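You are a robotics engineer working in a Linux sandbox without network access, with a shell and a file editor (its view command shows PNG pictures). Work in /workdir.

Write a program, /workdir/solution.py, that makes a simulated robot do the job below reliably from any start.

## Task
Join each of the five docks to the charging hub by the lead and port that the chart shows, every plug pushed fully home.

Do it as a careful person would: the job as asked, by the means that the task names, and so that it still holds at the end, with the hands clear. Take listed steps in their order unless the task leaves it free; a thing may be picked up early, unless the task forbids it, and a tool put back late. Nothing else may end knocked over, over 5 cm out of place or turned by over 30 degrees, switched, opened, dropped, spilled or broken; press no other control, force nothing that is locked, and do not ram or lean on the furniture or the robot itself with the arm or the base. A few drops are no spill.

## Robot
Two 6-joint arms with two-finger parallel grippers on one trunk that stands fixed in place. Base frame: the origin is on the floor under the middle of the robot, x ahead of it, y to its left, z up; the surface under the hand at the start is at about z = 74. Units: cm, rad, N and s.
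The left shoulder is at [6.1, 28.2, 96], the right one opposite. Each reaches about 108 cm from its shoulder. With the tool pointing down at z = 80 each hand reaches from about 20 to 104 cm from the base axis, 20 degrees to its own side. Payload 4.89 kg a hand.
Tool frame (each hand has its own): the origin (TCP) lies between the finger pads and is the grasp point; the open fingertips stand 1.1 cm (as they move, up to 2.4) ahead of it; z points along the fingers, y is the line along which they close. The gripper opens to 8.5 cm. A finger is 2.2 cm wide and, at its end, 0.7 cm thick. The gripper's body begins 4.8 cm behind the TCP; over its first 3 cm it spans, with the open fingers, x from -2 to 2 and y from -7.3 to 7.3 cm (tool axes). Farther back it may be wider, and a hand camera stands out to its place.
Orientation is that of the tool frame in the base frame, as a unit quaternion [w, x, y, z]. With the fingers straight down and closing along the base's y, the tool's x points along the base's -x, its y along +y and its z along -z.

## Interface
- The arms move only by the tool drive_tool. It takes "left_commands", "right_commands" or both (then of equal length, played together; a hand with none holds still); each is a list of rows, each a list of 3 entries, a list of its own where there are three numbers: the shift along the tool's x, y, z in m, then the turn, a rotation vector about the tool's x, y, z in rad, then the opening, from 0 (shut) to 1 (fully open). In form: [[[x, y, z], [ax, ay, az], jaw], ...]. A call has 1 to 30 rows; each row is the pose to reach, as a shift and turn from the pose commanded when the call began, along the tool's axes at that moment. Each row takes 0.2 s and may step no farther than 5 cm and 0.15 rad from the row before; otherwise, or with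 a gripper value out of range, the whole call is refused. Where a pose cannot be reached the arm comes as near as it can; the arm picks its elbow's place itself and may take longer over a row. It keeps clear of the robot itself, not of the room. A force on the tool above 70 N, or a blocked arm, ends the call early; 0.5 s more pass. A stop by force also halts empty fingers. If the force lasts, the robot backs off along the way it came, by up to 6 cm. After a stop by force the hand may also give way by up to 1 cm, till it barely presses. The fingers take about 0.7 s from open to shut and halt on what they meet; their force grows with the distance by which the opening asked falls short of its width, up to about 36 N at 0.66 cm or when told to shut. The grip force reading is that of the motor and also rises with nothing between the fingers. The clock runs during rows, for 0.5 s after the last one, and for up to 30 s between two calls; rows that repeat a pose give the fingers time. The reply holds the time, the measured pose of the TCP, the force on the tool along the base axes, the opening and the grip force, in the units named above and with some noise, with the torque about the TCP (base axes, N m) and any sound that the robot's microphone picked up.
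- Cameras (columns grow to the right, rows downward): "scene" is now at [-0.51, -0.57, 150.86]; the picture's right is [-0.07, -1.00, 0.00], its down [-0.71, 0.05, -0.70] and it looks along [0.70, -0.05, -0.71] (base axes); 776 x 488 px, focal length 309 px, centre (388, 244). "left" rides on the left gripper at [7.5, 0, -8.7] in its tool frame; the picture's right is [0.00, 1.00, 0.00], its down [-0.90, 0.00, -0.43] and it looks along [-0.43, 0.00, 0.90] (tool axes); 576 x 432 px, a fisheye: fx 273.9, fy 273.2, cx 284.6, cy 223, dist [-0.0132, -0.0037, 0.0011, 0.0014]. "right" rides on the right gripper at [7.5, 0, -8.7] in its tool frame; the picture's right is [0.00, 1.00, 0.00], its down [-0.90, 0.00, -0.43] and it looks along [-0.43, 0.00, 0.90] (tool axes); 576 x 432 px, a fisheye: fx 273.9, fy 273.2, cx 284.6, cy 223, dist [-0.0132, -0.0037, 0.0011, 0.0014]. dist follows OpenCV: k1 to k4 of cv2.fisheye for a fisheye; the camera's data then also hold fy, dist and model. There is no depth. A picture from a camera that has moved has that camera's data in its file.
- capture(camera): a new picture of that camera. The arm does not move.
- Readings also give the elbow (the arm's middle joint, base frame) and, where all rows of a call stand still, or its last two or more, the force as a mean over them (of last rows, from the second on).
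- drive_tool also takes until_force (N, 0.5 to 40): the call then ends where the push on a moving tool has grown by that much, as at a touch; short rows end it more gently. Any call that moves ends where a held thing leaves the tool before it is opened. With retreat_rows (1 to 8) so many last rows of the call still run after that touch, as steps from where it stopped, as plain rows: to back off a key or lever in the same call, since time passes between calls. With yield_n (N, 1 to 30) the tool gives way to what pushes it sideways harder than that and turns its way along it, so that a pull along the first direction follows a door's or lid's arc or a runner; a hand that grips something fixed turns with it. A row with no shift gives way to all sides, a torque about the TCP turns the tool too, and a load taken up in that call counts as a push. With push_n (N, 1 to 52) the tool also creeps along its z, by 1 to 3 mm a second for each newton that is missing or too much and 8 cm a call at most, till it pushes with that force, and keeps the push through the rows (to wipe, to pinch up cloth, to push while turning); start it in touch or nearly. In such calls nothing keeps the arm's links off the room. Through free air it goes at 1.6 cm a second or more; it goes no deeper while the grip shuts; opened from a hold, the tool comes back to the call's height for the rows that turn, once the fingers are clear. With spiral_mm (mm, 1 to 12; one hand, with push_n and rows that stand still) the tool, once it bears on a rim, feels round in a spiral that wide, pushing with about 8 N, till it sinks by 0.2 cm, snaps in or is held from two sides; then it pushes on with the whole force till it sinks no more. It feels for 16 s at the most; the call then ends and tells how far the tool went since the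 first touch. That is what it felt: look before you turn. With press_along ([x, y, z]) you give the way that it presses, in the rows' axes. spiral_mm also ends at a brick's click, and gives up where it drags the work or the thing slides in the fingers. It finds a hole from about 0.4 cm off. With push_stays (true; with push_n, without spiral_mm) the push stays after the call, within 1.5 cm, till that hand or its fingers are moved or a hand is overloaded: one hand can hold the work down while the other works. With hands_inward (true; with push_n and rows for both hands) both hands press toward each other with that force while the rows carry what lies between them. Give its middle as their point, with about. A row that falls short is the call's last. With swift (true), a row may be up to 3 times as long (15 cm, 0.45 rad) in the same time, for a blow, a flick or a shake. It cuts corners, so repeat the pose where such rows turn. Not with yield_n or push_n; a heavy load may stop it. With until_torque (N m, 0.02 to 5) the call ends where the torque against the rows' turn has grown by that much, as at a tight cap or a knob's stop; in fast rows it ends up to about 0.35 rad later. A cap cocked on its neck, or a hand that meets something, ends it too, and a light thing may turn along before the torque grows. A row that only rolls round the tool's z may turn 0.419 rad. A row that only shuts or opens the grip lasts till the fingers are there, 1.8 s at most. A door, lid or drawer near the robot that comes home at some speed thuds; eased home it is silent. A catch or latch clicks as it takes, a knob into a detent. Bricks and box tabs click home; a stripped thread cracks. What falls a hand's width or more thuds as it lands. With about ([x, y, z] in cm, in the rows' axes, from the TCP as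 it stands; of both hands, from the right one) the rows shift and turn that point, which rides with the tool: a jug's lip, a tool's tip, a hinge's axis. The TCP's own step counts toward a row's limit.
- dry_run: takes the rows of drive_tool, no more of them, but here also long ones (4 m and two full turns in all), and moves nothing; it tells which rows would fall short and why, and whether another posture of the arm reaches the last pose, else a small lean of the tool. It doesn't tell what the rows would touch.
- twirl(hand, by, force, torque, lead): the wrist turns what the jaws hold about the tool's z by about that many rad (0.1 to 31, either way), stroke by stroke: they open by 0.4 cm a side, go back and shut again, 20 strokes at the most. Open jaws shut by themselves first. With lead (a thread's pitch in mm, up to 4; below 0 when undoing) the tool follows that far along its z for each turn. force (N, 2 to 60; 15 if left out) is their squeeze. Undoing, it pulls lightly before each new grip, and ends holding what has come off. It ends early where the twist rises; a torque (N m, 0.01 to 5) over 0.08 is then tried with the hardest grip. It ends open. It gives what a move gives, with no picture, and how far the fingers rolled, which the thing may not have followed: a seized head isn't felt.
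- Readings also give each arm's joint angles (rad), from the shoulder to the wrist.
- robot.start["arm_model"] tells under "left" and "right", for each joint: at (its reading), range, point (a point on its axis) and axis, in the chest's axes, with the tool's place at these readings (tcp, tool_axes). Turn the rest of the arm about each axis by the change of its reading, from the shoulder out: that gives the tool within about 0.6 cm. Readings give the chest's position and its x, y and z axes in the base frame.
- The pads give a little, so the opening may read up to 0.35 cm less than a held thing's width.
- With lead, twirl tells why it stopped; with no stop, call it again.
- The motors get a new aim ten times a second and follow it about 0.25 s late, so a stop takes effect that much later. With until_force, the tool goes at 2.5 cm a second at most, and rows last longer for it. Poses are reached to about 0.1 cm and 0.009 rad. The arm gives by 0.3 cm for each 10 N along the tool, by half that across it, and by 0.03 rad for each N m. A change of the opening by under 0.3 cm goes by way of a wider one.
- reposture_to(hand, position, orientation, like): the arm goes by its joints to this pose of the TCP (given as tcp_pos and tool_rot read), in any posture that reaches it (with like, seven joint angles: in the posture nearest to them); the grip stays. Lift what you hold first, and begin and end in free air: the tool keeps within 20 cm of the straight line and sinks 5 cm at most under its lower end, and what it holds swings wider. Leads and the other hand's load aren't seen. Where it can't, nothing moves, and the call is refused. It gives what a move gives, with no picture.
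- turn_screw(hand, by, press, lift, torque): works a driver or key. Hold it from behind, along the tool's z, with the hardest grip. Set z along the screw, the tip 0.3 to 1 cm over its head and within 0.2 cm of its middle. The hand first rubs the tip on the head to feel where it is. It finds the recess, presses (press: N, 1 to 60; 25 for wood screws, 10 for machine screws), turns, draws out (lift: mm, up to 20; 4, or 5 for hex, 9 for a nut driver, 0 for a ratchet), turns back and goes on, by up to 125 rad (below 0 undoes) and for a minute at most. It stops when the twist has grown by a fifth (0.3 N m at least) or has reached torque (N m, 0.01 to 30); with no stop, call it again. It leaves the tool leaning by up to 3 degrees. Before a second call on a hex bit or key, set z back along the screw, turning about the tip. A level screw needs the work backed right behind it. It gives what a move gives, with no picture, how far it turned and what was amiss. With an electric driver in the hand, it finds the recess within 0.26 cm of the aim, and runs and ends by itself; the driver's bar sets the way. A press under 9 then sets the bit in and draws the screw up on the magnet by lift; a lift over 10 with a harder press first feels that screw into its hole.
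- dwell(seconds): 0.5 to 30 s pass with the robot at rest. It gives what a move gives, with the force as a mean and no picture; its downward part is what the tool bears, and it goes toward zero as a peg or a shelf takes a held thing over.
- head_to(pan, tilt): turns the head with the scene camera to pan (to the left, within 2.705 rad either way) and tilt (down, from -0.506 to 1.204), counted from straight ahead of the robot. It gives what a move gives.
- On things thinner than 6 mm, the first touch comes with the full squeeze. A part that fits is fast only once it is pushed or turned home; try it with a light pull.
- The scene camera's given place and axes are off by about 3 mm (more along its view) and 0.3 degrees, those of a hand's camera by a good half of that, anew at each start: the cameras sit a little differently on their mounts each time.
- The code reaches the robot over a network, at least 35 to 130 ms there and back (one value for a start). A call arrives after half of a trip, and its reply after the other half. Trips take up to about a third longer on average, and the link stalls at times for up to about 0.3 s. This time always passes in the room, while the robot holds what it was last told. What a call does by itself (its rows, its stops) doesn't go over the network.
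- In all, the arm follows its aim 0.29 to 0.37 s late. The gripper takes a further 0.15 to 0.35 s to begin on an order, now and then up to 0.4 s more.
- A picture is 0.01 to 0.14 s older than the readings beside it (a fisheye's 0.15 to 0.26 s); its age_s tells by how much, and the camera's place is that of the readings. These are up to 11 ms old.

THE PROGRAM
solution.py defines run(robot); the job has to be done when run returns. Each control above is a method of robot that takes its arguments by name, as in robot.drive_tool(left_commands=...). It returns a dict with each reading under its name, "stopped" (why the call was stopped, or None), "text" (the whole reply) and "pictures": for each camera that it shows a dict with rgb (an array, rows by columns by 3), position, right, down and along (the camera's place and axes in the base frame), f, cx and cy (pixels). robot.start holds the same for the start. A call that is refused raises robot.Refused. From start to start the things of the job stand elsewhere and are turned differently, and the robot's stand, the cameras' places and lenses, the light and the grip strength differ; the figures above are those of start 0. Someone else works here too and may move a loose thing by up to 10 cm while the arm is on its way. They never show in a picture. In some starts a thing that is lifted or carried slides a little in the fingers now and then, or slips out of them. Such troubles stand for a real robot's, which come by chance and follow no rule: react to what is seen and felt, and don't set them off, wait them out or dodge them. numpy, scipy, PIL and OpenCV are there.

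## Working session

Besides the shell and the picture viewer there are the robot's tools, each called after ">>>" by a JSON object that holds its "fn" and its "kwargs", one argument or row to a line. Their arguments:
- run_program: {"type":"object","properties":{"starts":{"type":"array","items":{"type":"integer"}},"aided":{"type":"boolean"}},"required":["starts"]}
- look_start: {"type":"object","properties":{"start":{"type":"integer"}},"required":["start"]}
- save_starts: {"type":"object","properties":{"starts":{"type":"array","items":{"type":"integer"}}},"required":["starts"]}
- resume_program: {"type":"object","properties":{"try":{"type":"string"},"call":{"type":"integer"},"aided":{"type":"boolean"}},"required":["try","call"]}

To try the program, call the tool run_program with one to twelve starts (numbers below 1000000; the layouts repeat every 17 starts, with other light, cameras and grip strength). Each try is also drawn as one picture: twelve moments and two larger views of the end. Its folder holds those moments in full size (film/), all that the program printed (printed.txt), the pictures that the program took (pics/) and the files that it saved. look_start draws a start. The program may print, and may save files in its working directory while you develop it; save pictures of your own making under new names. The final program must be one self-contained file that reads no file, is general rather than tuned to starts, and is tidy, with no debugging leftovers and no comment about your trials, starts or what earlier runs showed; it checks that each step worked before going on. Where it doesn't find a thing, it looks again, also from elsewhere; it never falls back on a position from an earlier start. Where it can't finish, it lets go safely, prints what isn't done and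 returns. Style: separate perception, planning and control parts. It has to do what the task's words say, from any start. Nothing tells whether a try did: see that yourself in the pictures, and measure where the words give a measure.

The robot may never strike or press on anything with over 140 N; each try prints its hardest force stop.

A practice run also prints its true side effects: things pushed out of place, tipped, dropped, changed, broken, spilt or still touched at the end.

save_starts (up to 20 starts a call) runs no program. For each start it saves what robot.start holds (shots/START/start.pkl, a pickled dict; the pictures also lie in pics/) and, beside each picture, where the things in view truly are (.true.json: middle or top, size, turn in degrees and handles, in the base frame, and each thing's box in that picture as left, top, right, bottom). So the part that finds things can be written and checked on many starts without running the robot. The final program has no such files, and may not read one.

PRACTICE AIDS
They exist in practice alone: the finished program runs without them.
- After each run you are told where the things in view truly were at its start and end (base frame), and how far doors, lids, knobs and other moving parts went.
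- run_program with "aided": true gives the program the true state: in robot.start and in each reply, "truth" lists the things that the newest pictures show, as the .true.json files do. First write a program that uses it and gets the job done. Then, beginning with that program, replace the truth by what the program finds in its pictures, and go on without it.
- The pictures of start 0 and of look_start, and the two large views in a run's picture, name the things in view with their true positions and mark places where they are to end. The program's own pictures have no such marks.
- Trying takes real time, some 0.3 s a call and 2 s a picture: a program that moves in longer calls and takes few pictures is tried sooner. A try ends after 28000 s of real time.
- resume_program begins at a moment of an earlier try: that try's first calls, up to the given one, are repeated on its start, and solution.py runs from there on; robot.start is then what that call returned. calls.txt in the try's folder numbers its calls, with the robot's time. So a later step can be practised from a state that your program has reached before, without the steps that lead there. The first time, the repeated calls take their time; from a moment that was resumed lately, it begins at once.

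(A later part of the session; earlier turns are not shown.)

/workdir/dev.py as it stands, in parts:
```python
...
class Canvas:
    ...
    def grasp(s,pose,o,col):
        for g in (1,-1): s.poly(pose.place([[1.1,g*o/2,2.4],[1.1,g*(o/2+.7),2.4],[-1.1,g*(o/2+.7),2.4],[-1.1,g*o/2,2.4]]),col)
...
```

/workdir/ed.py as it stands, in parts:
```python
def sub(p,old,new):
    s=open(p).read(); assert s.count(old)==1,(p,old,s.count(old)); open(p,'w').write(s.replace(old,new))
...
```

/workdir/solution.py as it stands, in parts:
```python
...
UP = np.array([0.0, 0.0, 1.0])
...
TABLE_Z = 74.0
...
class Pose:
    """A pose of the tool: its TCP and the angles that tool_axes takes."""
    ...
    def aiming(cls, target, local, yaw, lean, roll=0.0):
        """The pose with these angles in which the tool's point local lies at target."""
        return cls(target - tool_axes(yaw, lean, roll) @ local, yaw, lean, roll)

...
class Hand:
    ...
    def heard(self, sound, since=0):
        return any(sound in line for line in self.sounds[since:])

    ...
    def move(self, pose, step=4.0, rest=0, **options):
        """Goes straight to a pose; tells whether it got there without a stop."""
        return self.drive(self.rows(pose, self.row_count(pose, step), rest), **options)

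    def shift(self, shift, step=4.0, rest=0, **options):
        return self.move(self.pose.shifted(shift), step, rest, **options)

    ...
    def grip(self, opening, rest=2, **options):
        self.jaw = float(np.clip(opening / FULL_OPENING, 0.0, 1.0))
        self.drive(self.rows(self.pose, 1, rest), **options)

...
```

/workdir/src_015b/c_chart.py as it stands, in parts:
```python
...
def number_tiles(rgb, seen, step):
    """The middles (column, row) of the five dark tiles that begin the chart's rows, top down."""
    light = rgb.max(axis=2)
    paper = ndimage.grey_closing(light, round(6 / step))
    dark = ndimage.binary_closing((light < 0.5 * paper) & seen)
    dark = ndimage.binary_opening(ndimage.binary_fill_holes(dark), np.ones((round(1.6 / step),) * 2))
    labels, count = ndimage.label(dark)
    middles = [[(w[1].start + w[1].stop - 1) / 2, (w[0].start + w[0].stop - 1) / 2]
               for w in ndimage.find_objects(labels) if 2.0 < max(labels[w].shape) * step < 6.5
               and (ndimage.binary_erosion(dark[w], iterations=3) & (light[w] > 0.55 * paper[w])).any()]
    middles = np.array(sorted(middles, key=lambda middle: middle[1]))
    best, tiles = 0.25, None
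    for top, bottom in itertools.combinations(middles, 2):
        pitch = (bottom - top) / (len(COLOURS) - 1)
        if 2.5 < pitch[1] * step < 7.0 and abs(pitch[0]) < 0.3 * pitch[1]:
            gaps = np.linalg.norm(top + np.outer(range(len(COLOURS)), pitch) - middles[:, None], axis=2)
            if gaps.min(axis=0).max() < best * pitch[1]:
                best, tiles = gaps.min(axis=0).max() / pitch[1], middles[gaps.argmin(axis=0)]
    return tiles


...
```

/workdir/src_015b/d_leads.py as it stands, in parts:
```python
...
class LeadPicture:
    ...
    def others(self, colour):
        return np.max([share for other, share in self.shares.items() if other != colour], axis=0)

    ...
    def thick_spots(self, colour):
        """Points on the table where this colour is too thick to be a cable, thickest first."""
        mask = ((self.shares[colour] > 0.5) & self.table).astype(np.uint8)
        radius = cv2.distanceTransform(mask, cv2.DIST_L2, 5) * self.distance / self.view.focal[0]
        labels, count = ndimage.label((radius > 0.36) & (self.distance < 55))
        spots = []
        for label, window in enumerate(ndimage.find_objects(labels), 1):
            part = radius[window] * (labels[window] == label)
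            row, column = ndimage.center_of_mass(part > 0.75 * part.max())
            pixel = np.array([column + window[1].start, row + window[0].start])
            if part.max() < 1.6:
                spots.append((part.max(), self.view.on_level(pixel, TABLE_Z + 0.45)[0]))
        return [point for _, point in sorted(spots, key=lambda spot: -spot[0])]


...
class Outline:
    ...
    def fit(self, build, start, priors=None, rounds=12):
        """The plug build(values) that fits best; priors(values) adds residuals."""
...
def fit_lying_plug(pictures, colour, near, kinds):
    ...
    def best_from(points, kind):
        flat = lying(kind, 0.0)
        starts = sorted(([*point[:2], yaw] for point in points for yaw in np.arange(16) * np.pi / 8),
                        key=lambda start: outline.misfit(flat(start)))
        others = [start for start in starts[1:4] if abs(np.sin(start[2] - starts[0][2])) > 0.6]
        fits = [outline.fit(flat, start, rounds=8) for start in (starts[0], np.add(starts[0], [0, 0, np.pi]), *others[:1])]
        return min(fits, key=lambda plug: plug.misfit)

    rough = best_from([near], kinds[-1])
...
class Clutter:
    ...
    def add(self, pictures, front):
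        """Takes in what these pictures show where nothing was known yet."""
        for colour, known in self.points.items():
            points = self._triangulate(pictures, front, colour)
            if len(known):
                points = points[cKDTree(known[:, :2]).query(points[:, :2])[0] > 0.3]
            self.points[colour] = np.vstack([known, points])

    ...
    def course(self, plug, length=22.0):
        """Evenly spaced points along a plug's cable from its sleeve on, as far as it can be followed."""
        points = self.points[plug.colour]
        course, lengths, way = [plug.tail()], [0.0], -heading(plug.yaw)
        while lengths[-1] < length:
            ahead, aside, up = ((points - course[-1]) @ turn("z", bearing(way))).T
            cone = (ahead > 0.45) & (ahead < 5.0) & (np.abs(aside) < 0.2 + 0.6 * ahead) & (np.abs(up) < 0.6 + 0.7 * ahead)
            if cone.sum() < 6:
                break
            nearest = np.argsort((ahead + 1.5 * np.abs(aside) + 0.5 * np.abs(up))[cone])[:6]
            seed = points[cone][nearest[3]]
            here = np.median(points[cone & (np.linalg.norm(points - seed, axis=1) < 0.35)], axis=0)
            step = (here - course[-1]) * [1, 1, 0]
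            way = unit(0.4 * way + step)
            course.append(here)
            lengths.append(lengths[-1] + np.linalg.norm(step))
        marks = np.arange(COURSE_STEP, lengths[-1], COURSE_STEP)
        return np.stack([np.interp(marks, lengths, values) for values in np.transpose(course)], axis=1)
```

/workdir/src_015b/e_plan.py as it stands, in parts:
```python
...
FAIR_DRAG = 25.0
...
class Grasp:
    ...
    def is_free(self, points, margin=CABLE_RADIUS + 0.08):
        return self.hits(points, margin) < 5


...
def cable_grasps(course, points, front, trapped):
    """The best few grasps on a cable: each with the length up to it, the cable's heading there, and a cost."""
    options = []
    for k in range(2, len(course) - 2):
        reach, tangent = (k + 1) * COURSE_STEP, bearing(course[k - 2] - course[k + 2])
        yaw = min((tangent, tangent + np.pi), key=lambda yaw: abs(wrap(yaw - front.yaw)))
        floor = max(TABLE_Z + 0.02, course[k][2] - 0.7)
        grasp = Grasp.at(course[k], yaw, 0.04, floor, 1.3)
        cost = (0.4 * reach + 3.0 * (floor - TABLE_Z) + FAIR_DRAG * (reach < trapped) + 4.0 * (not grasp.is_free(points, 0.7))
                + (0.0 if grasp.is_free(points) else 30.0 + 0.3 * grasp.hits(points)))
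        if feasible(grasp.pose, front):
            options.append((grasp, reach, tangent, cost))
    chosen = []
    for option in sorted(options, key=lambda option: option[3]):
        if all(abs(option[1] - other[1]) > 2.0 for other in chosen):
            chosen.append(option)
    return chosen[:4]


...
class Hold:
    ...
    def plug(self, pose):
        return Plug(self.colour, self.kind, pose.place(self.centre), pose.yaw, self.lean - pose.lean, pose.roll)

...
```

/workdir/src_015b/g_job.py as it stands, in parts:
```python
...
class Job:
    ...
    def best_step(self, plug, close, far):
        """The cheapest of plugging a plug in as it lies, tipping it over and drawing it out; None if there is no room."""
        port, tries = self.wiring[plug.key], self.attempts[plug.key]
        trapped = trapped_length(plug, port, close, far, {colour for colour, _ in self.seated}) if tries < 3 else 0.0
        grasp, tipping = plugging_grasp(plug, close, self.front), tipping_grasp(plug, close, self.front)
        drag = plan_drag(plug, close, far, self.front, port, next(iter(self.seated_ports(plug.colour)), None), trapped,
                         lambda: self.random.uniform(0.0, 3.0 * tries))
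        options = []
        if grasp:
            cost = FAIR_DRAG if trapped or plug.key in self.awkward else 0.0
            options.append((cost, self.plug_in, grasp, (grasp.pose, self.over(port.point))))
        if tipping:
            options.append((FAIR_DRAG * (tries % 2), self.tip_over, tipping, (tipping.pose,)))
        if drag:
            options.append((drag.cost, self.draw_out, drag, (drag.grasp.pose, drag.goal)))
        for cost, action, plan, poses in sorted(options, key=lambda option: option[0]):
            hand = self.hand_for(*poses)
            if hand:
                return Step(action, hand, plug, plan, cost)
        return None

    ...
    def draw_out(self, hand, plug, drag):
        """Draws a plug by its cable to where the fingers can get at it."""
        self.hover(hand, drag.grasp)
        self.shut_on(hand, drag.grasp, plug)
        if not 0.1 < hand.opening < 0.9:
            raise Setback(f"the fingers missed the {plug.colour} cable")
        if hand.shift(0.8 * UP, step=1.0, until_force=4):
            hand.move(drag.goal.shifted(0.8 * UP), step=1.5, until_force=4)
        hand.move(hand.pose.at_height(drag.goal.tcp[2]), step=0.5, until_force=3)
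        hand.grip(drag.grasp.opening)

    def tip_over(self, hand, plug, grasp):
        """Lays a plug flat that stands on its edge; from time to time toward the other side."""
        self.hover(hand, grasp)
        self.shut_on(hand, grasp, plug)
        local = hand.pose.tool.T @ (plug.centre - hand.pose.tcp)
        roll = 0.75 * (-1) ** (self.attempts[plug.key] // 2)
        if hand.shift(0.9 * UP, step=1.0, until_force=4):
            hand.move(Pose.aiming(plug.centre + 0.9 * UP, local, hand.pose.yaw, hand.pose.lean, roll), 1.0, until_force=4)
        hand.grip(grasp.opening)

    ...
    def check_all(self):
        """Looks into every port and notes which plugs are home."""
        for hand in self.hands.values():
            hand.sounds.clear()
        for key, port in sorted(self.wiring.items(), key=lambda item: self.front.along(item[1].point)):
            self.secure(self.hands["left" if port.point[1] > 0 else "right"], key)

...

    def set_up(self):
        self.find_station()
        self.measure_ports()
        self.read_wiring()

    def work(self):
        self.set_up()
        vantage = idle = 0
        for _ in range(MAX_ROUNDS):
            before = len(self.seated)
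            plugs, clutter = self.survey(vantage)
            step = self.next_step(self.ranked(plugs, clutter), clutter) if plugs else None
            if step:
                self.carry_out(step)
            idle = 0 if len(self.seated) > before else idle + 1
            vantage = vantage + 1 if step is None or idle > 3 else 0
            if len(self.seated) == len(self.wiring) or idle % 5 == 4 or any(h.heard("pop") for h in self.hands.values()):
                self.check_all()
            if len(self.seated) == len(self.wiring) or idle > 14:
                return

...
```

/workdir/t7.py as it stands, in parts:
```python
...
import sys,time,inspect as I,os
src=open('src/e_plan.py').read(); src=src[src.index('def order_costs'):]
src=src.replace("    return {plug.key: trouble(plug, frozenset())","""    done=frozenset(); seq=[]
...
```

```bash
cd /workdir && python3 - <<'E'
from ed import *
g='src/g_job.py'; d='src/d_leads.py'; e='src/e_plan.py'
sub(g,'''        hand.grip(drag.grasp.opening)

    def tip_over''','''        hand.grip(drag.grasp.opening)
        hand.shift(1.5 * UP, step=1.0, until_force=4)
        hand.grip(3.4)

    def tip_over''')
sub(g,'''        """The cheapest of plugging a plug in as it lies, tipping it over and drawing it out; None if there is no room."""''',
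'''        """The cheapest of plugging a plug in as it lies, tipping it over and drawing it out, or None."""''')
sub(g,'''            hand.move(Pose.aiming(plug.centre + 0.9 * UP, local, hand.pose.yaw, hand.pose.lean, roll), 1.0, until_force=4)
''','''            tipped = Pose.aiming(plug.centre + 0.9 * UP, local, hand.pose.yaw, hand.pose.lean, roll)
            hand.move(tipped, step=1.0, until_force=4)
''')
sub(g,'''            if len(self.seated) == len(self.wiring) or idle % 5 == 4 or any(h.heard("pop") for h in self.hands.values()):
                self.check_all()
            if len(self.seated) == len(self.wiring) or idle > 14:
''','''            if self.all_seated() or idle % 5 == 4 or any(hand.heard("pop") for hand in self.hands.values()):
                self.check_all()
            if self.all_seated() or idle > 14:
''')
sub(g,'''    def set_up(self):''','''    def all_seated(self):
        return len(self.seated) == len(self.wiring)

    def set_up(self):''')
sub(d,'''        fits = [outline.fit(flat, start, rounds=8) for start in (starts[0], np.add(starts[0], [0, 0, np.pi]), *others[:1])]
        return min(fits, key=lambda plug: plug.misfit)
''','''        chosen = (starts[0], np.add(starts[0], [0, 0, np.pi]), *others[:1])
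        return min((outline.fit(flat, start, rounds=8) for start in chosen), key=lambda plug: plug.misfit)
''')
sub(d,'''            cone = (ahead > 0.45) & (ahead < 5.0) & (np.abs(aside) < 0.2 + 0.6 * ahead) & (np.abs(up) < 0.6 + 0.7 * ahead)
''','''            cone = ((ahead > 0.45) & (ahead < 5.0)
                    & (np.abs(aside) < 0.2 + 0.6 * ahead) & (np.abs(up) < 0.6 + 0.7 * ahead))
''')
sub(d,"labels, count = ndimage.label((radius","labels, _ = ndimage.label((radius")
sub('src/c_chart.py',"labels, count = ndimage.label(dark)","labels, _ = ndimage.label(dark)")
sub(e,'''        cost = (0.4 * reach + 3.0 * (floor - TABLE_Z) + FAIR_DRAG * (reach < trapped) + 4.0 * (not grasp.is_free(points, 0.7))
''','''        cost = (0.4 * reach + 3.0 * (floor - TABLE_Z) + FAIR_DRAG * (reach < trapped)
                + 4.0 * (not grasp.is_free(points, 0.7))
''')
sub('src/b_station.py','''    xs, ys = step * np.arange(-round(1.1 / step), round(1.1 / step) + 1), \\
        step * np.arange(-round(0.6 / step), round(0.6 / step) + 1)
''','''    xs, ys = (step * np.arange(-round(half / step), round(half / step) + 1) for half in (1.1, 0.6))
''')
E
./build.sh final; awk 'length>120{print FILENAME": "FNR": "length}' solution.py
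python3 - <<'E'
import ast,collections
src=open('/workdir/solution.py').read(); t=ast.parse(src)
loads=collections.Counter()
for n in ast.walk(t):
    if isinstance(n,ast.Name) and isinstance(n.ctx,ast.Load): loads[n.id]+=1
    if isinstance(n,ast.Attribute) and isinstance(n.ctx,ast.Load): loads[n.attr]+=1
for n in ast.walk(t):
    if isinstance(n,(ast.FunctionDef,ast.ClassDef)) and not loads[n.name] and not n.name.startswith('__'): print('unused def',n.name)
    if isinstance(n,(ast.Import,ast.ImportFrom)):
        for a in n.names:
            if not loads[a.asname or a.name]: print('unused import',a.name)
    if isinstance(n,ast.Attribute) and isinstance(n.ctx,ast.Store) and not loads[n.attr]: print('unused attr',n.attr)
    if isinstance(n,ast.FunctionDef):
        l={m.id for m in ast.walk(n) if isinstance(m,ast.Name) and isinstance(m.ctx,ast.Load)}
        s={m.id for m in ast.walk(n) if isinstance(m,ast.Name) and isinstance(m.ctx,ast.Store)}|{a.arg for a in n.args.args}
        u=s-l-{'_','self','cls'}
        if u: print('unused local',n.name,u)
for n in t.body:
    if isinstance(n,ast.Assign):
        for x in n.targets:
            if isinstance(x,ast.Name) and not loads[x.id]: print('unused const',x.id)
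E
cat zz_debug.py | head -120
```

```text
unused def run


# ===== debug wrapper (not part of the final program) =====
import pickle as _pk, functools as _ft, time as _tm
np.set_printoptions(precision=2,suppress=True,linewidth=250)
_LOG=open('log.txt','w'); _VIEWS=[]; _S=dict(n=0,t=0,truth={},depth=0,job=None,tag='')
def _w(*a): print(' '*_S['depth']+' '.join(str(x) for x in a),file=_LOG,flush=True)
def _short(t):
    import re
    t=re.sub(r'the force on the tool changed by as much as was asked; the commanded pose now lies on the row.s line.*','FORCE',t); return t[:200]
def _f(x):
    if isinstance(x,Plug): return f'Plug({x.colour} {x.kind.name} {x.centre} y{x.yaw:.2f} p{x.pitch:.2f} r{x.roll:.2f} m{x.misfit:.2f})'
    if isinstance(x,Hold): return f'Hold({x.colour} {x.kind.name} {x.centre} l{x.lean:.3f})'
    if isinstance(x,Pose): return f'Pose({x.tcp} {x.angles})'
    if isinstance(x,Grasp): return f'Grasp({_f(x.pose)} o{x.opening:.2f})'
    if isinstance(x,Hand): return x.side
    if isinstance(x,Port): return f'Port{x.point}'
    if isinstance(x,Drag): return f'Drag({_f(x.grasp)} -> {_f(x.goal)} c{x.cost:.1f})'
    if isinstance(x,Step): return f'Step({x.action.__name__} {x.hand.side[0]}:{x.plug.colour[0]}{x.plug.kind.name[0]} c{x.cost:.0f})'
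    if isinstance(x,Kind): return x.name
    if isinstance(x,(LeadPicture,View,Job,Front,Clutter)): return '.'
    if isinstance(x,(list,tuple)): return '['+' '.join(_f(y) for y in x)+']'
    if isinstance(x,(float,np.floating)): return f'{x:.2f}'
    return str(x)
class _Robot:
    def __init__(s,r): s.r=r; s.start=r.start; s.Refused=r.Refused
    def __getattr__(s,name):
        def call(**kw):
            o=getattr(s.r,name)(**kw); _S['n']+=1; _S['t']=o.get('t',_S['t']); _S['o']=o
            for t in o.get('truth') or []: _S['truth'][t['name']]=t
            if name=='drive_tool':
                sides=[k for k in SIDES if k+'_commands' in kw]
                opts={k:v for k,v in kw.items() if not k.endswith('commands')}
                extra=[l for l in o['text'].split('\n') if not l.startswith(('left','right','chest','head','t:'))]
                if len(sides)==1 or extra:
                    k=sides[0]; P=Pose.of(o[k+'_tcp_pos'],Rotation.from_quat(np.roll(o[k+'_tool_rot'],-1)).as_matrix())
                    _w(f"#{_S['n']} t{o['t']} {k[0]} n{len(kw[k+'_commands'])}",_f(P),'F',np.array(o.get(k+'_mean force') or o[k+'_force']).round(1),'w',o[k+'_gripper_width'],_f(list(opts.values())) if opts else '',_short(' '.join(extra)))
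            return o
        return call
_look=Hand.look
def _look2(self):
    v=_look(self); o=_S['o']; j=_S['job']
    _VIEWS.append(dict(n=_S['n'],tag=_S['tag'],side=self.side,tcp=v.pose.tcp,angles=v.pose.angles,opening=v.opening,mount=self.mount,picture={k:x for k,x in o['pictures'][self.side].items() if k!='rgb'},truth=o.get('truth'),front=j.front and (j.front.distance,j.front.yaw)))
    t=''
    if self.jaw==0 and o.get('truth'):
        c=min((t for t in o['truth'] if 'plug' in t['name']),key=lambda t:np.linalg.norm(t['centre']-v.pose.tcp),default=None)
        if c: t=f"TRUE {c['name']} {c['centre']} tilt {c['tilt']} local {v.pose.tool.T@(c['centre']-v.pose.tcp)}"
    _w(f"#{_S['n']} look{len(_VIEWS)-1} {self.side}",t); return v
Hand.look=_look2
def _trace(owner,name,quiet=False):
    f=getattr(owner,name) if owner else globals()[name]
    @_ft.wraps(f)
    def g(*a,**k):
        if isinstance(a[0],Job): _S['job']=a[0]
        old=_S['tag']; _S['tag']=name
        if not quiet: _w('>',name,_f(a[1:] if owner else a)[:260])
        _S['depth']+=1
        try: r=f(*a,**k)
        except Exception as e: _w('!!',name,repr(e)); raise
        finally: _S['depth']-=1; _S['tag']=old
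        if r is not None:
            _w('<',name,_f(r))
            p=r[0] if isinstance(r,tuple) and len(r)>1 else None
            if isinstance(p,Plug) and _S['truth']:
                t=_S['truth'].get(f'{p.colour} {p.kind.name} plug'); _w('  TRUE',t and (t['centre'],round(float(wrap(np.radians(t['yaw']+90))),2)))
        return r
    setattr(owner,name,g) if owner else globals().__setitem__(name,g)
for _n in [n for n in vars(Job) if not n.startswith('_') and n not in ('pose_both','pose_one','look_both','open_kinds','hand_for','survey','seated_ports','over','carry','ranked','next_step','look_round','push_home','check_hold','hover','secure','set_up')]:
    if callable(getattr(Job,_n)): _trace(Job,_n)
_ins=Job.insert
def _ins2(self,hand,hold,port):
    hand.look(); return _ins(self,hand,hold,port)
Job.insert=_ins2
_brg=Job.bring
def _brg2(self,hand,hold,port):
    hand.look(); return _brg(self,hand,hold,port)
Job.bring=_brg2
_cho=Job.ranked
def _cho2(self,plugs,clutter):
    c=order_costs(plugs,clutter,self.wiring,self.front); _S.setdefault('rounds',[]).append((_S['n'],[(k[0],k[1].name) for k in self.seated]))
    _w('SURVEY',' '.join(f'{p.colour[0]}{p.kind.name[0]}({p.centre[0]:.0f},{p.centre[1]:.0f},{p.yaw:.1f}{"E" if p.on_edge else ""} m{p.misfit:.2f} c{c[p.key]:.2f})' for p in plugs)); return _cho(self,plugs,clutter)
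Job.ranked=_cho2
_trace(None,'seat_gap',True); _trace(None,'seat_skew',True); _trace(None,'seat_overhang',True); _trace(None,'trapped_length',True); _trace(None,'plan_drag',True); _trace(None,'plugging_grasp',True)
_adj=adjust
def adjust(ports,front):
    r=_adj(ports,front); _w('adjust',r[0],np.percentile(r[2],[50,90,100]),[p.point for p in ports][4]); return r
_run=run
def run(robot):
    try: _run(_Robot(robot))
    finally:
        j=_S['job']
        _pk.dump(dict(views=_VIEWS,hub=j.hub,rounds=_S.get('rounds'),front=j.front and (j.front.distance,j.front.yaw),mounts={k:h.mount for k,h in j.hands.items()},wiring={(k[0],k[1].name):p.point for k,p in j.wiring.items()}),open('log.pkl','wb'))
        print('seated',len(j.seated),'calls',_S['n'],'t',_S['t'],'cpu',round(_tm.process_time()))
```

>>> {"fn": "run_program", "kwargs": {
  "starts": [102,103,104,105,106,107,108,109,110,111,112,113]
}}

```text
start 102: the program ran to its end; ended at 756 s after 463 calls; force stops 0; side effects: none; picture: runs/017_start102/film.png
truly, at the start (base frame, cm): yellow lead middle [61.5, 6.0, 74.2]; yellow wide plug middle [69.6, 15.5, 74.4], turned -59.0 degrees; yellow small plug middle [73.6, 8.6, 74.4], turned -59.0 degrees; blue lead middle [67.0, 28.8, 74.2]; blue wide plug middle [78.2, 34.3, 74.4], turned -82.0 degrees; blue small plug middle [79.1, 26.4, 74.4], turned -82.0 degrees; white lead middle [61.8, -20.5, 74.2]; white wide plug middle [70.3, -11.3, 74.4], turned -62.0 degrees; white small plug middle [74.0, -18.4, 74.4], turned -62.0 degrees; red lead middle [66.4, -5.2, 74.2]; red wide plug middle [77.1, 1.4, 74.4], turned -77.0 degrees; red small plug middle [78.8, -6.5, 74.4], turned -77.0 degrees; green lead middle [63.7, -32.6, 74.2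]; green wide plug middle [74.8, -26.7, 74.4], turned -80.0 degrees; green small plug middle [76.0, -34.6, 74.4], turned -80.0 degrees
truly, at the end (base frame, cm): yellow lead middle [79.3, 17.9, 77.9]; yellow wide plug middle [83.7, 8.6, 78.0], turned -90.0 degrees; yellow small plug middle [83.6, 33.0, 78.0], turned -90.0 degrees; blue lead middle [73.5, 18.3, 76.1]; blue wide plug middle [83.7, 12.3, 78.0], turned -90.0 degrees; blue small plug middle [83.6, 22.5, 78.0], turned -90.0 degrees; white lead middle [72.6, -3.6, 75.9]; white wide plug middle [83.7, 5.1, 78.0], turned -90.0 degrees; white small plug middle [83.6, -12.4, 78.0], turned -90.0 degrees; red lead middle [73.0, -11.8, 75.8]; red wide plug middle [83.7, -2.1, 78.0], turned -90.0 degrees; red small plug middle [83.6, -22.4, 78.0], turned -90.0 degrees; green lead middle [76.4, -15.5, 77.1]; green wide plug middle [83.7, 1.4, 78.0], turned -90.0 degrees; green small plug middle [83.6, -32.5, 78.0], turned -90.0 degrees

start 103: the program ran to its end; ended at 704 s after 415 calls; force stops 0; side effects: none; picture: runs/017_start103/film.png
truly, at the start (base frame, cm): yellow lead middle [55.7, -8.1, 74.2]; yellow wide plug middle [66.5, -2.2, 74.4], turned -80.0 degrees; yellow small plug middle [68.2, -10.0, 74.4], turned -81.0 degrees; blue lead middle [47.1, 14.8, 74.2]; blue wide plug middle [58.9, 19.0, 74.4], turned -89.0 degrees; blue small plug middle [58.8, 11.0, 74.4], turned -89.0 degrees; white lead middle [53.4, -25.2, 74.2]; white wide plug middle [65.6, -22.3, 74.4], turned -95.0 degrees; white small plug middle [64.8, -30.2, 74.4], turned -95.0 degrees; red lead middle [56.2, -9.5, 74.4]; red wide plug middle [69.0, -6.3, 74.4], turned -91.0 degrees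; red small plug middle [66.9, -14.2, 74.4], turned -93.0 degrees; green lead middle [53.7, -47.4, 74.2]; green wide plug middle [63.6, -39.7, 74.4], turned -71.0 degrees; green small plug middle [66.1, -47.3, 74.4], turned -71.0 degrees
truly, at the end (base frame, cm): yellow lead middle [65.5, 10.3, 76.9]; yellow wide plug middle [73.7, -1.4, 78.0], turned -90.0 degrees; yellow small plug middle [73.6, 23.0, 78.0], turned -90.0 degrees; blue lead middle [63.6, 8.4, 75.9]; blue wide plug middle [73.7, 2.2, 78.0], turned -90.0 degrees; blue small plug middle [73.6, 12.5, 78.0], turned -90.0 degrees; white lead middle [62.6, -13.7, 75.9]; white wide plug middle [73.7, -5.0, 78.0], turned -90.0 degrees; white small plug middle [73.6, -22.5, 78.0], turned -90.0 degrees; red lead middle [63.1, -23.0, 76.1]; red wide plug middle [73.7, -12.2, 78.0], turned -90.0 degrees; red small plug middle [73.6, -32.5, 78.0], turned -90.0 degrees; green lead middle [66.5, -25.5, 76.8]; green wide plug middle [73.7, -8.6, 78.0], turned -90.0 degrees; green small plug middle [73.6, -42.5, 78.0], turned -90.0 degrees

start 104: the program ran to its end; ended at 751 s after 462 calls; force stops 0; side effects: none; picture: runs/017_start104/film.png
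truly, at the start (base frame, cm): yellow lead middle [68.2, 13.0, 74.3]; yellow wide plug middle [80.4, 17.5, 74.4], turned -97.0 degrees; yellow small plug middle [79.3, 9.6, 74.4], turned -97.0 degrees; blue lead middle [56.3, 9.5, 74.2]; blue wide plug middle [65.9, 17.4, 74.4], turned -69.0 degrees; blue small plug middle [68.6, 9.9, 74.4], turned -69.0 degrees; white lead middle [65.4, -16.4, 74.2]; white wide plug middle [77.9, -15.6, 74.4], turned -105.0 degrees; white small plug middle [75.8, -23.3, 74.4], turned -105.0 degrees; red lead middle [67.1, -1.8, 74.2]; red wide plug middle [79.6, -0.8, 74.4], turned -104.0 degrees; red small plug middle [77.5, -8.6, 74.4], turned -104.0 degrees; green lead middle [65.9, -38.4, 74.2]; green wide plug middle [77.2, -33.1, 74.4], turned -83.0 degrees; green small plug middle [78.0, -41.1, 74.4], turned -83.0 degrees
truly, at the end (base frame, cm): yellow lead middle [76.2, 16.0, 76.3]; yellow wide plug middle [83.7, 3.6, 78.0], turned -90.0 degrees; yellow small plug middle [83.6, 28.0, 78.0], turned -90.0 degrees; blue lead middle [73.5, 13.1, 76.1]; blue wide plug middle [83.7, 7.2, 78.0], turned -90.0 degrees; blue small plug middle [83.6, 17.5, 78.0], turned -90.0 degrees; white lead middle [72.6, -9.3, 76.0]; white wide plug middle [83.7, 0.0, 78.0], turned -90.0 degrees; white small plug middle [83.6, -17.5, 78.0], turned -90.0 degrees; red lead middle [72.9, -17.3, 75.9]; red wide plug middle [83.7, -7.2, 78.0], turned -90.0 degrees; red small plug middle [83.6, -27.5, 78.0], turned -90.0 degrees; green lead middle [76.4, -20.5, 77.0]; green wide plug middle [83.7, -3.6, 78.0], turned -90.0 degrees; green small plug middle [83.6, -37.5, 78.0], turned -90.0 degrees

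start 105: the program ran to its end; ended at 593 s after 363 calls; force stops 0; side effects: none; picture: runs/017_start105/film.png
truly, at the start (base frame, cm): yellow lead middle [68.8, 19.5, 74.2]; yellow wide plug middle [81.2, 20.7, 74.4], turned -103.0 degrees; yellow small plug middle [79.3, 13.0, 74.4], turned -103.0 degrees; blue lead middle [58.9, 34.1, 74.2]; blue wide plug middle [69.9, 40.1, 74.4], turned -80.0 degrees; blue small plug middle [71.1, 32.2, 74.4], turned -80.0 degrees; white lead middle [59.0, -4.1, 74.3]; white wide plug middle [69.0, 3.5, 74.4], turned -71.0 degrees; white small plug middle [71.4, -4.1, 74.4], turned -71.0 degrees; red lead middle [68.3, -6.4, 74.2]; red wide plug middle [78.3, 1.0, 74.4], turned -72.0 degrees; red small plug middle [80.7, -6.6, 74.4], turned -72.0 degrees; green lead middle [61.3, -24.8, 74.2]; green wide plug middle [72.7, -19.6, 74.4], turned -84.0 degrees; green small plug middle [73.4, -27.6, 74.4], turned -84.0 degrees
truly, at the end (base frame, cm): yellow lead middle [76.0, 25.6, 76.5]; yellow wide plug middle [83.7, 13.6, 78.0], turned -90.0 degrees; yellow small plug middle [83.6, 38.0, 78.0], turned -89.0 degrees; blue lead middle [73.4, 24.0, 76.2]; blue wide plug middle [83.7, 17.2, 78.0], turned -90.0 degrees; blue small plug middle [83.6, 27.5, 78.0], turned -90.0 degrees; white lead middle [72.6, 1.1, 76.0]; white wide plug middle [83.7, 10.0, 78.0], turned -90.0 degrees; white small plug middle [83.6, -7.5, 78.0], turned -90.0 degrees; red lead middle [72.9, -7.5, 75.9]; red wide plug middle [83.7, 2.8, 78.0], turned -90.0 degrees; red small plug middle [83.6, -17.5, 78.0], turned -90.0 degrees; green lead middle [76.3, -10.5, 77.2]; green wide plug middle [83.7, 6.4, 78.0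], turned -90.0 degrees; green small plug middle [83.6, -27.5, 78.0], turned -90.0 degrees

start 106: the program ran to its end; ended at 737 s after 421 calls; force stops 0; side effects: none; picture: runs/017_start106/film.png
truly, at the start (base frame, cm): yellow lead middle [59.1, 18.2, 74.2]; yellow wide plug middle [70.8, 23.1, 74.4], turned -84.0 degrees; yellow small plug middle [70.9, 15.4, 74.4], turned -87.0 degrees; blue lead middle [54.8, 30.8, 74.4]; blue wide plug middle [65.4, 32.3, 74.5], turned 100.0 degrees; blue small plug middle [62.3, 20.8, 74.5], turned 38.0 degrees; white lead middle [50.6, -7.8, 74.2]; white wide plug middle [61.6, -2.0, 74.4], turned -81.0 degrees; white small plug middle [62.8, -9.9, 74.4], turned -81.0 degrees; red lead middle [61.1, 2.8, 74.2]; red wide plug middle [71.2, 9.4, 74.4], turned -70.0 degrees; red small plug middle [73.8, 1.9, 74.4], turned -70.0 degrees; green lead middle [53.1, -27.6, 74.2]; green wide plug middle [63.9, -21.5, 74.4], turned -79.0 degrees; green small plug middle [65.3, -29.4, 74.4], turned -79.0 degrees
truly, at the end (base frame, cm): yellow lead middle [71.1, 25.7, 76.2]; yellow wide plug middle [78.7, 13.6, 78.0], turned -90.0 degrees; yellow small plug middle [78.6, 38.0, 78.0], turned -90.0 degrees; blue lead middle [70.8, 16.7, 76.9]; blue wide plug middle [78.7, 17.2, 78.0], turned 90.0 degrees; blue small plug middle [78.6, 27.5, 78.0], turned 90.0 degrees; white lead middle [67.9, 1.8, 76.0]; white wide plug middle [78.7, 10.0, 78.0], turned -90.0 degrees; white small plug middle [78.6, -7.5, 78.0], turned -90.0 degrees; red lead middle [68.0, -6.7, 75.9]; red wide plug middle [78.7, 2.8, 78.0], turned -90.0 degrees; red small plug middle [78.6, -17.5, 78.0], turned -90.0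 degrees; green lead middle [71.4, -10.5, 77.1]; green wide plug middle [78.7, 6.4, 78.0], turned -90.0 degrees; green small plug middle [78.6, -27.5, 78.0], turned -90.0 degrees

start 107: the program ran to its end; ended at 1033 s after 625 calls; force stops 0; side effects: none; picture: runs/017_start107/film.png
truly, at the start (base frame, cm): yellow lead middle [55.8, 9.0, 74.4]; yellow wide plug middle [65.8, 16.0, 74.5], turned -74.0 degrees; yellow small plug middle [68.4, 8.5, 74.5], turned -75.0 degrees; blue lead middle [59.8, 37.7, 74.2]; blue wide plug middle [72.3, 36.9, 74.4], turned -113.0 degrees; blue small plug middle [69.1, 29.5, 74.4], turned -113.0 degrees; white lead middle [61.2, -10.1, 74.2]; white wide plug middle [73.7, -9.1, 74.4], turned -104.0 degrees; white small plug middle [71.6, -16.8, 74.4], turned -104.0 degrees; red lead middle [62.2, 11.1, 74.2]; red wide plug middle [74.7, 10.7, 74.4], turned -111.0 degrees; red small plug middle [71.7, 3.2, 74.4], turned -111.0 degrees; green lead middle [52.7, -37.1, 74.2]; green wide plug middle [59.5, -26.6, 74.4], turned -52.0 degrees; green small plug middle [64.3, -33.0, 74.4], turned -52.0 degrees
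truly, at the end (base frame, cm): yellow lead middle [71.5, 18.7, 76.9]; yellow wide plug middle [78.7, 8.6, 78.0], turned -90.0 degrees; yellow small plug middle [78.6, 33.0, 78.0], turned -90.0 degrees; blue lead middle [68.6, 19.0, 76.0]; blue wide plug middle [78.7, 12.2, 78.0], turned -90.0 degrees; blue small plug middle [78.6, 22.5, 78.0], turned -90.0 degrees; white lead middle [68.4, -5.0, 76.1]; white wide plug middle [78.7, 5.0, 78.0], turned -90.0 degrees; white small plug middle [78.6, -12.5, 78.0], turned -90.0 degrees; red lead middle [68.5, -10.5, 75.7]; red wide plug middle [78.7, -2.2, 78.0], turned -90.0 degrees; red small plug middle [78.6, -22.5, 78.0], turned -90.0 degrees; green lead middle [71.5, -15.6, 76.8]; green wide plug middle [78.7, 1.4, 78.0], turned -90.0 degrees; green small plug middle [78.6, -32.5, 78.0], turned -90.0 degrees

start 108: the program ran to its end; ended at 792 s after 471 calls; force stops 0; side effects: none; picture: runs/017_start108/film.png
truly, at the start (base frame, cm): yellow lead middle [54.1, 17.5, 74.3]; yellow wide plug middle [65.1, 26.4, 74.4], turned -63.0 degrees; yellow small plug middle [64.5, 17.7, 74.5], turned -60.0 degrees; blue lead middle [61.2, 42.8, 74.2]; blue wide plug middle [73.5, 40.8, 74.4], turned -118.0 degrees; blue small plug middle [69.7, 33.8, 74.4], turned -118.0 degrees; white lead middle [53.2, -4.3, 74.2]; white wide plug middle [64.5, 1.2, 74.4], turned -83.0 degrees; white small plug middle [65.4, -6.8, 74.4], turned -83.0 degrees; red lead middle [62.0, 9.7, 74.2]; red wide plug middle [74.2, 11.3, 74.4], turned -101.0 degrees; red small plug middle [72.9, 3.5, 74.4], turned -102.0 degrees; green lead middle [54.5, -21.9, 74.2]; green wide plug middle [65.4, -15.8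, 74.4], turned -79.0 degrees; green small plug middle [66.8, -23.6, 74.4], turned -79.0 degrees
truly, at the end (base frame, cm): yellow lead middle [70.7, 30.1, 77.6]; yellow wide plug middle [78.7, 18.6, 78.0], turned -90.0 degrees; yellow small plug middle [78.6, 43.0, 78.0], turned -89.0 degrees; blue lead middle [68.5, 27.4, 75.9]; blue wide plug middle [78.7, 22.2, 78.0], turned -90.0 degrees; blue small plug middle [78.6, 32.5, 78.0], turned -90.0 degrees; white lead middle [67.6, 6.2, 75.9]; white wide plug middle [78.7, 15.0, 78.0], turned -90.0 degrees; white small plug middle [78.6, -2.5, 78.0], turned -90.0 degrees; red lead middle [67.9, -2.5, 76.1]; red wide plug middle [78.7, 7.8, 78.0], turned -90.0 degrees; red small plug middle [78.6, -12.5, 78.0], turned -90.0 degrees; green lead middle [71.5, -5.5, 76.8]; green wide plug middle [78.7, 11.4, 78.0], turned -90.0 degrees; green small plug middle [78.6, -22.5, 78.0], turned -90.0 degrees

start 109: the program ran to its end; ended at 696 s after 422 calls; force stops 0; side effects: none; picture: runs/017_start109/film.png
truly, at the start (base frame, cm): yellow lead middle [57.8, 17.9, 74.2]; yellow wide plug middle [70.3, 18.8, 74.4], turned -104.0 degrees; yellow small plug middle [68.2, 11.1, 74.4], turned -104.0 degrees; blue lead middle [52.3, 30.6, 74.2]; blue wide plug middle [64.5, 33.4, 74.4], turned -96.0 degrees; blue small plug middle [63.6, 25.5, 74.4], turned -96.0 degrees; white lead middle [51.4, -6.3, 74.2]; white wide plug middle [62.2, -0.1, 74.4], turned -79.0 degrees; white small plug middle [63.7, -8.0, 74.4], turned -79.0 degrees; red lead middle [63.4, 3.3, 74.4]; red wide plug middle [75.8, 3.9, 74.4], turned -107.0 degrees; red small plug middle [73.3, -3.7, 74.4],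 turned -107.0 degrees; green lead middle [49.3, -17.3, 74.2]; green wide plug middle [61.8, -16.3, 74.4], turned -104.0 degrees; green small plug middle [59.7, -24.0, 74.4], turned -104.0 degrees
truly, at the end (base frame, cm): yellow lead middle [68.8, 20.3, 76.2]; yellow wide plug middle [78.7, 8.6, 78.0], turned 90.0 degrees; yellow small plug middle [78.6, 33.0, 78.0], turned -90.0 degrees; blue lead middle [68.4, 16.8, 76.2]; blue wide plug middle [78.7, 12.2, 78.0], turned -90.0 degrees; blue small plug middle [78.6, 22.5, 78.0], turned -90.0 degrees; white lead middle [68.0, -2.5, 76.0]; white wide plug middle [78.7, 5.0, 78.0], turned -90.0 degrees; white small plug middle [78.6, -12.5, 78.0], turned -90.0 degrees; red lead middle [67.9, -12.7, 75.9]; red wide plug middle [78.7, -2.2, 78.0], turned -90.0 degrees; red small plug middle [78.6, -22.5, 78.0], turned -90.0 degrees; green lead middle [71.4, -15.5, 77.2]; green wide plug middle [78.7, 1.4, 78.0], turned -90.0 degrees; green small plug middle [78.6, -32.5, 78.0], turned -90.0 degrees

start 110: the program ran to its end; ended at 752 s after 447 calls; force stops 0; side effects: none; picture: runs/017_start110/film.png
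truly, at the start (base frame, cm): yellow lead middle [60.9, 3.5, 74.2]; yellow wide plug middle [73.3, 4.7, 74.4], turned -103.0 degrees; yellow small plug middle [71.4, -3.1, 74.4], turned -103.0 degrees; blue lead middle [59.7, 20.1, 74.2]; blue wide plug middle [72.1, 18.6, 74.4], turned -116.0 degrees; blue small plug middle [68.5, 11.4, 74.4], turned -116.0 degrees; white lead middle [62.0, -16.9, 74.2]; white wide plug middle [74.5, -16.6, 74.4], turned -107.0 degrees; white small plug middle [72.0, -24.2, 74.4], turned -107.0 degrees; red lead middle [67.3, -1.4, 74.3]; red wide plug middle [79.8, 3.3, 74.4], turned -104.0 degrees; red small plug middle [77.7, -4.4, 74.4], turned -104.0 degrees; green lead middle [62.2, -30.5, 74.2]; green wide plug middle [74.7, -30.6, 74.4], turned -109.0 degrees; green small plug middle [72.0, -38.2, 74.4], turned -109.0 degrees
truly, at the end (base frame, cm): yellow lead middle [74.5, 15.7, 77.3]; yellow wide plug middle [83.7, 3.6, 78.0], turned -90.0 degrees; yellow small plug middle [83.6, 28.0, 78.0], turned -90.0 degrees; blue lead middle [73.5, 12.9, 75.9]; blue wide plug middle [83.7, 7.2, 78.0], turned -90.0 degrees; blue small plug middle [83.6, 17.5, 78.0], turned -90.0 degrees; white lead middle [72.7, -8.3, 76.1]; white wide plug middle [83.7, 0.0, 78.0], turned -90.0 degrees; white small plug middle [83.6, -17.5, 78.0], turned -90.0 degrees; red lead middle [73.2, -18.8, 75.8]; red wide plug middle [83.7, -7.2, 78.0], turned -90.0 degrees; red small plug middle [83.6, -27.5, 78.0], turned -90.0 degrees; green lead middle [76.4, -20.5, 76.9]; green wide plug middle [83.7, -3.6, 78.0], turned -90.0 degrees; green small plug middle [83.6, -37.5, 78.0], turned -90.0 degrees

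start 111: the program ran to its end; ended at 796 s after 511 calls; force stops 0; side effects: none; picture: runs/017_start111/film.png
truly, at the start (base frame, cm): yellow lead middle [55.8, 17.0, 74.2]; yellow wide plug middle [67.4, 21.7, 74.4], turned -87.0 degrees; yellow small plug middle [67.7, 13.7, 74.4], turned -87.0 degrees; blue lead middle [47.6, 30.7, 74.2]; blue wide plug middle [59.7, 33.7, 74.4], turned -95.0 degrees; blue small plug middle [59.0, 25.8, 74.4], turned -95.0 degrees; white lead middle [49.3, -2.3, 74.2]; white wide plug middle [61.2, -1.5, 74.4], turned -103.0 degrees; white small plug middle [60.1, -9.0, 74.4], turned -103.0 degrees; red lead middle [54.9, -1.8, 74.3]; red wide plug middle [66.4, 3.2, 74.4], turned -85.0 degrees; red small plug middle [67.0, -4.8, 74.4], turned -85.0 degrees; green lead middle [58.3, -27.2, 74.2]; green wide plug middle [70.6, -24.8, 74.4], turned -98.0 degrees; green small plug middle [69.4, -32.7, 74.4], turned -98.0 degrees
truly, at the end (base frame, cm): yellow lead middle [66.0, 20.6, 76.5]; yellow wide plug middle [73.7, 8.6, 78.0], turned -90.0 degrees; yellow small plug middle [73.6, 33.0, 78.0], turned -90.0 degrees; blue lead middle [63.4, 17.4, 76.0]; blue wide plug middle [73.7, 12.2, 78.0], turned -90.0 degrees; blue small plug middle [73.6, 22.5, 78.0], turned -90.0 degrees; white lead middle [62.7, -3.3, 76.0]; white wide plug middle [73.7, 5.0, 78.0], turned -90.0 degrees; white small plug middle [73.6, -12.5, 78.0], turned -90.0 degrees; red lead middle [62.9, -12.3, 76.1]; red wide plug middle [73.7, -2.2, 78.0], turned -90.0 degrees; red small plug middle [73.6, -22.5, 78.0], turned -90.0 degrees; green lead middle [66.8, -15.5, 76.0]; green wide plug middle [73.7, 1.4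, 78.0], turned -90.0 degrees; green small plug middle [73.6, -32.5, 78.0], turned -90.0 degrees

start 112: the program ran to its end; ended at 802 s after 500 calls; force stops 0; side effects: none; picture: runs/017_start112/film.png
truly, at the start (base frame, cm): yellow lead middle [58.3, 18.5, 74.2]; yellow wide plug middle [69.3, 24.5, 74.4], turned -80.0 degrees; yellow small plug middle [70.5, 16.6, 74.4], turned -80.0 degrees; blue lead middle [58.5, 31.5, 74.2]; blue wide plug middle [68.0, 39.6, 74.4], turned -68.0 degrees; blue small plug middle [70.8, 32.1, 74.4], turned -68.0 degrees; white lead middle [63.9, 1.3, 74.2]; white wide plug middle [75.6, 5.6, 74.4], turned -89.0 degrees; white small plug middle [75.7, -2.4, 74.4], turned -89.0 degrees; red lead middle [57.1, 4.2, 74.3]; red wide plug middle [69.4, 6.9, 74.4], turned -96.0 degrees; red small plug middle [68.1, -1.0, 74.4], turned -96.0 degrees; green lead middle [48.7, -19.7, 74.2]; green wide plug middle [61.2, -19.4, 74.4], turned -107.0 degrees; green small plug middle [58.7, -27.0, 74.4], turned -107.0 degrees
truly, at the end (base frame, cm): yellow lead middle [69.1, 25.6, 77.3]; yellow wide plug middle [78.7, 13.6, 78.0], turned -90.0 degrees; yellow small plug middle [78.6, 38.0, 78.0], turned -90.0 degrees; blue lead middle [67.7, 23.5, 76.9]; blue wide plug middle [78.7, 17.2, 78.0], turned -90.0 degrees; blue small plug middle [78.5, 27.6, 78.0], turned 88.0 degrees; white lead middle [67.6, 1.4, 76.0]; white wide plug middle [78.7, 10.0, 78.0], turned -90.0 degrees; white small plug middle [78.6, -7.5, 78.0], turned -90.0 degrees; red lead middle [67.9, -7.5, 75.8]; red wide plug middle [78.7, 2.8, 78.0], turned -90.0 degrees; red small plug middle [78.6, -17.5, 78.0], turned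 -90.0 degrees; green lead middle [71.3, -10.5, 77.1]; green wide plug middle [78.7, 6.4, 78.0], turned -90.0 degrees; green small plug middle [78.6, -27.5, 78.0], turned -90.0 degrees

start 113: the program ran to its end; ended at 990 s after 594 calls; force stops 0; side effects: none; picture: runs/017_start113/film.png
truly, at the start (base frame, cm): yellow lead middle [50.6, 13.6, 74.3]; yellow wide plug middle [63.3, 17.7, 74.4], turned -86.0 degrees; yellow small plug middle [61.5, 10.0, 74.4], turned -87.0 degrees; blue lead middle [58.0, 31.2, 74.2]; blue wide plug middle [70.0, 34.8, 74.4], turned -92.0 degrees; blue small plug middle [69.5, 26.8, 74.4], turned -92.0 degrees; white lead middle [51.8, -17.6, 74.2]; white wide plug middle [61.8, -10.1, 74.4], turned -72.0 degrees; white small plug middle [64.2, -17.7, 74.4], turned -72.0 degrees; red lead middle [57.6, 10.5, 74.2]; red wide plug middle [70.5, 12.0, 74.4], turned -101.0 degrees; red small plug middle [67.8, 4.2, 74.4], turned -98.0 degrees; green lead middle [52.0, -30.6, 74.2]; green wide plug middle [64.0, -27.0, 74.4], turned -92.0 degrees; green small plug middle [63.6, -34.9, 74.4], turned -92.0 degrees
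truly, at the end (base frame, cm): yellow lead middle [66.1, 20.6, 77.0]; yellow wide plug middle [73.7, 8.6, 78.0], turned -90.0 degrees; yellow small plug middle [73.6, 33.0, 78.0], turned -90.0 degrees; blue lead middle [63.6, 18.6, 75.9]; blue wide plug middle [73.7, 12.2, 78.0], turned -90.0 degrees; blue small plug middle [73.6, 22.5, 78.0], turned -90.0 degrees; white lead middle [62.6, -3.4, 76.0]; white wide plug middle [73.7, 5.0, 78.0], turned -90.0 degrees; white small plug middle [73.6, -12.5, 78.0], turned -90.0 degrees; red lead middle [63.0, -12.5, 75.8]; red wide plug middle [73.7, -2.2, 78.0], turned -90.0 degrees; red small plug middle [73.6, -22.5, 78.0], turned -90.0 degrees; green lead middle [66.4, -15.5, 76.9]; green wide plug middle [73.7, 1.4, 78.0], turned -90.0 degrees; green small plug middle [73.6, -32.5, 78.0], turned -90.0 degrees
```

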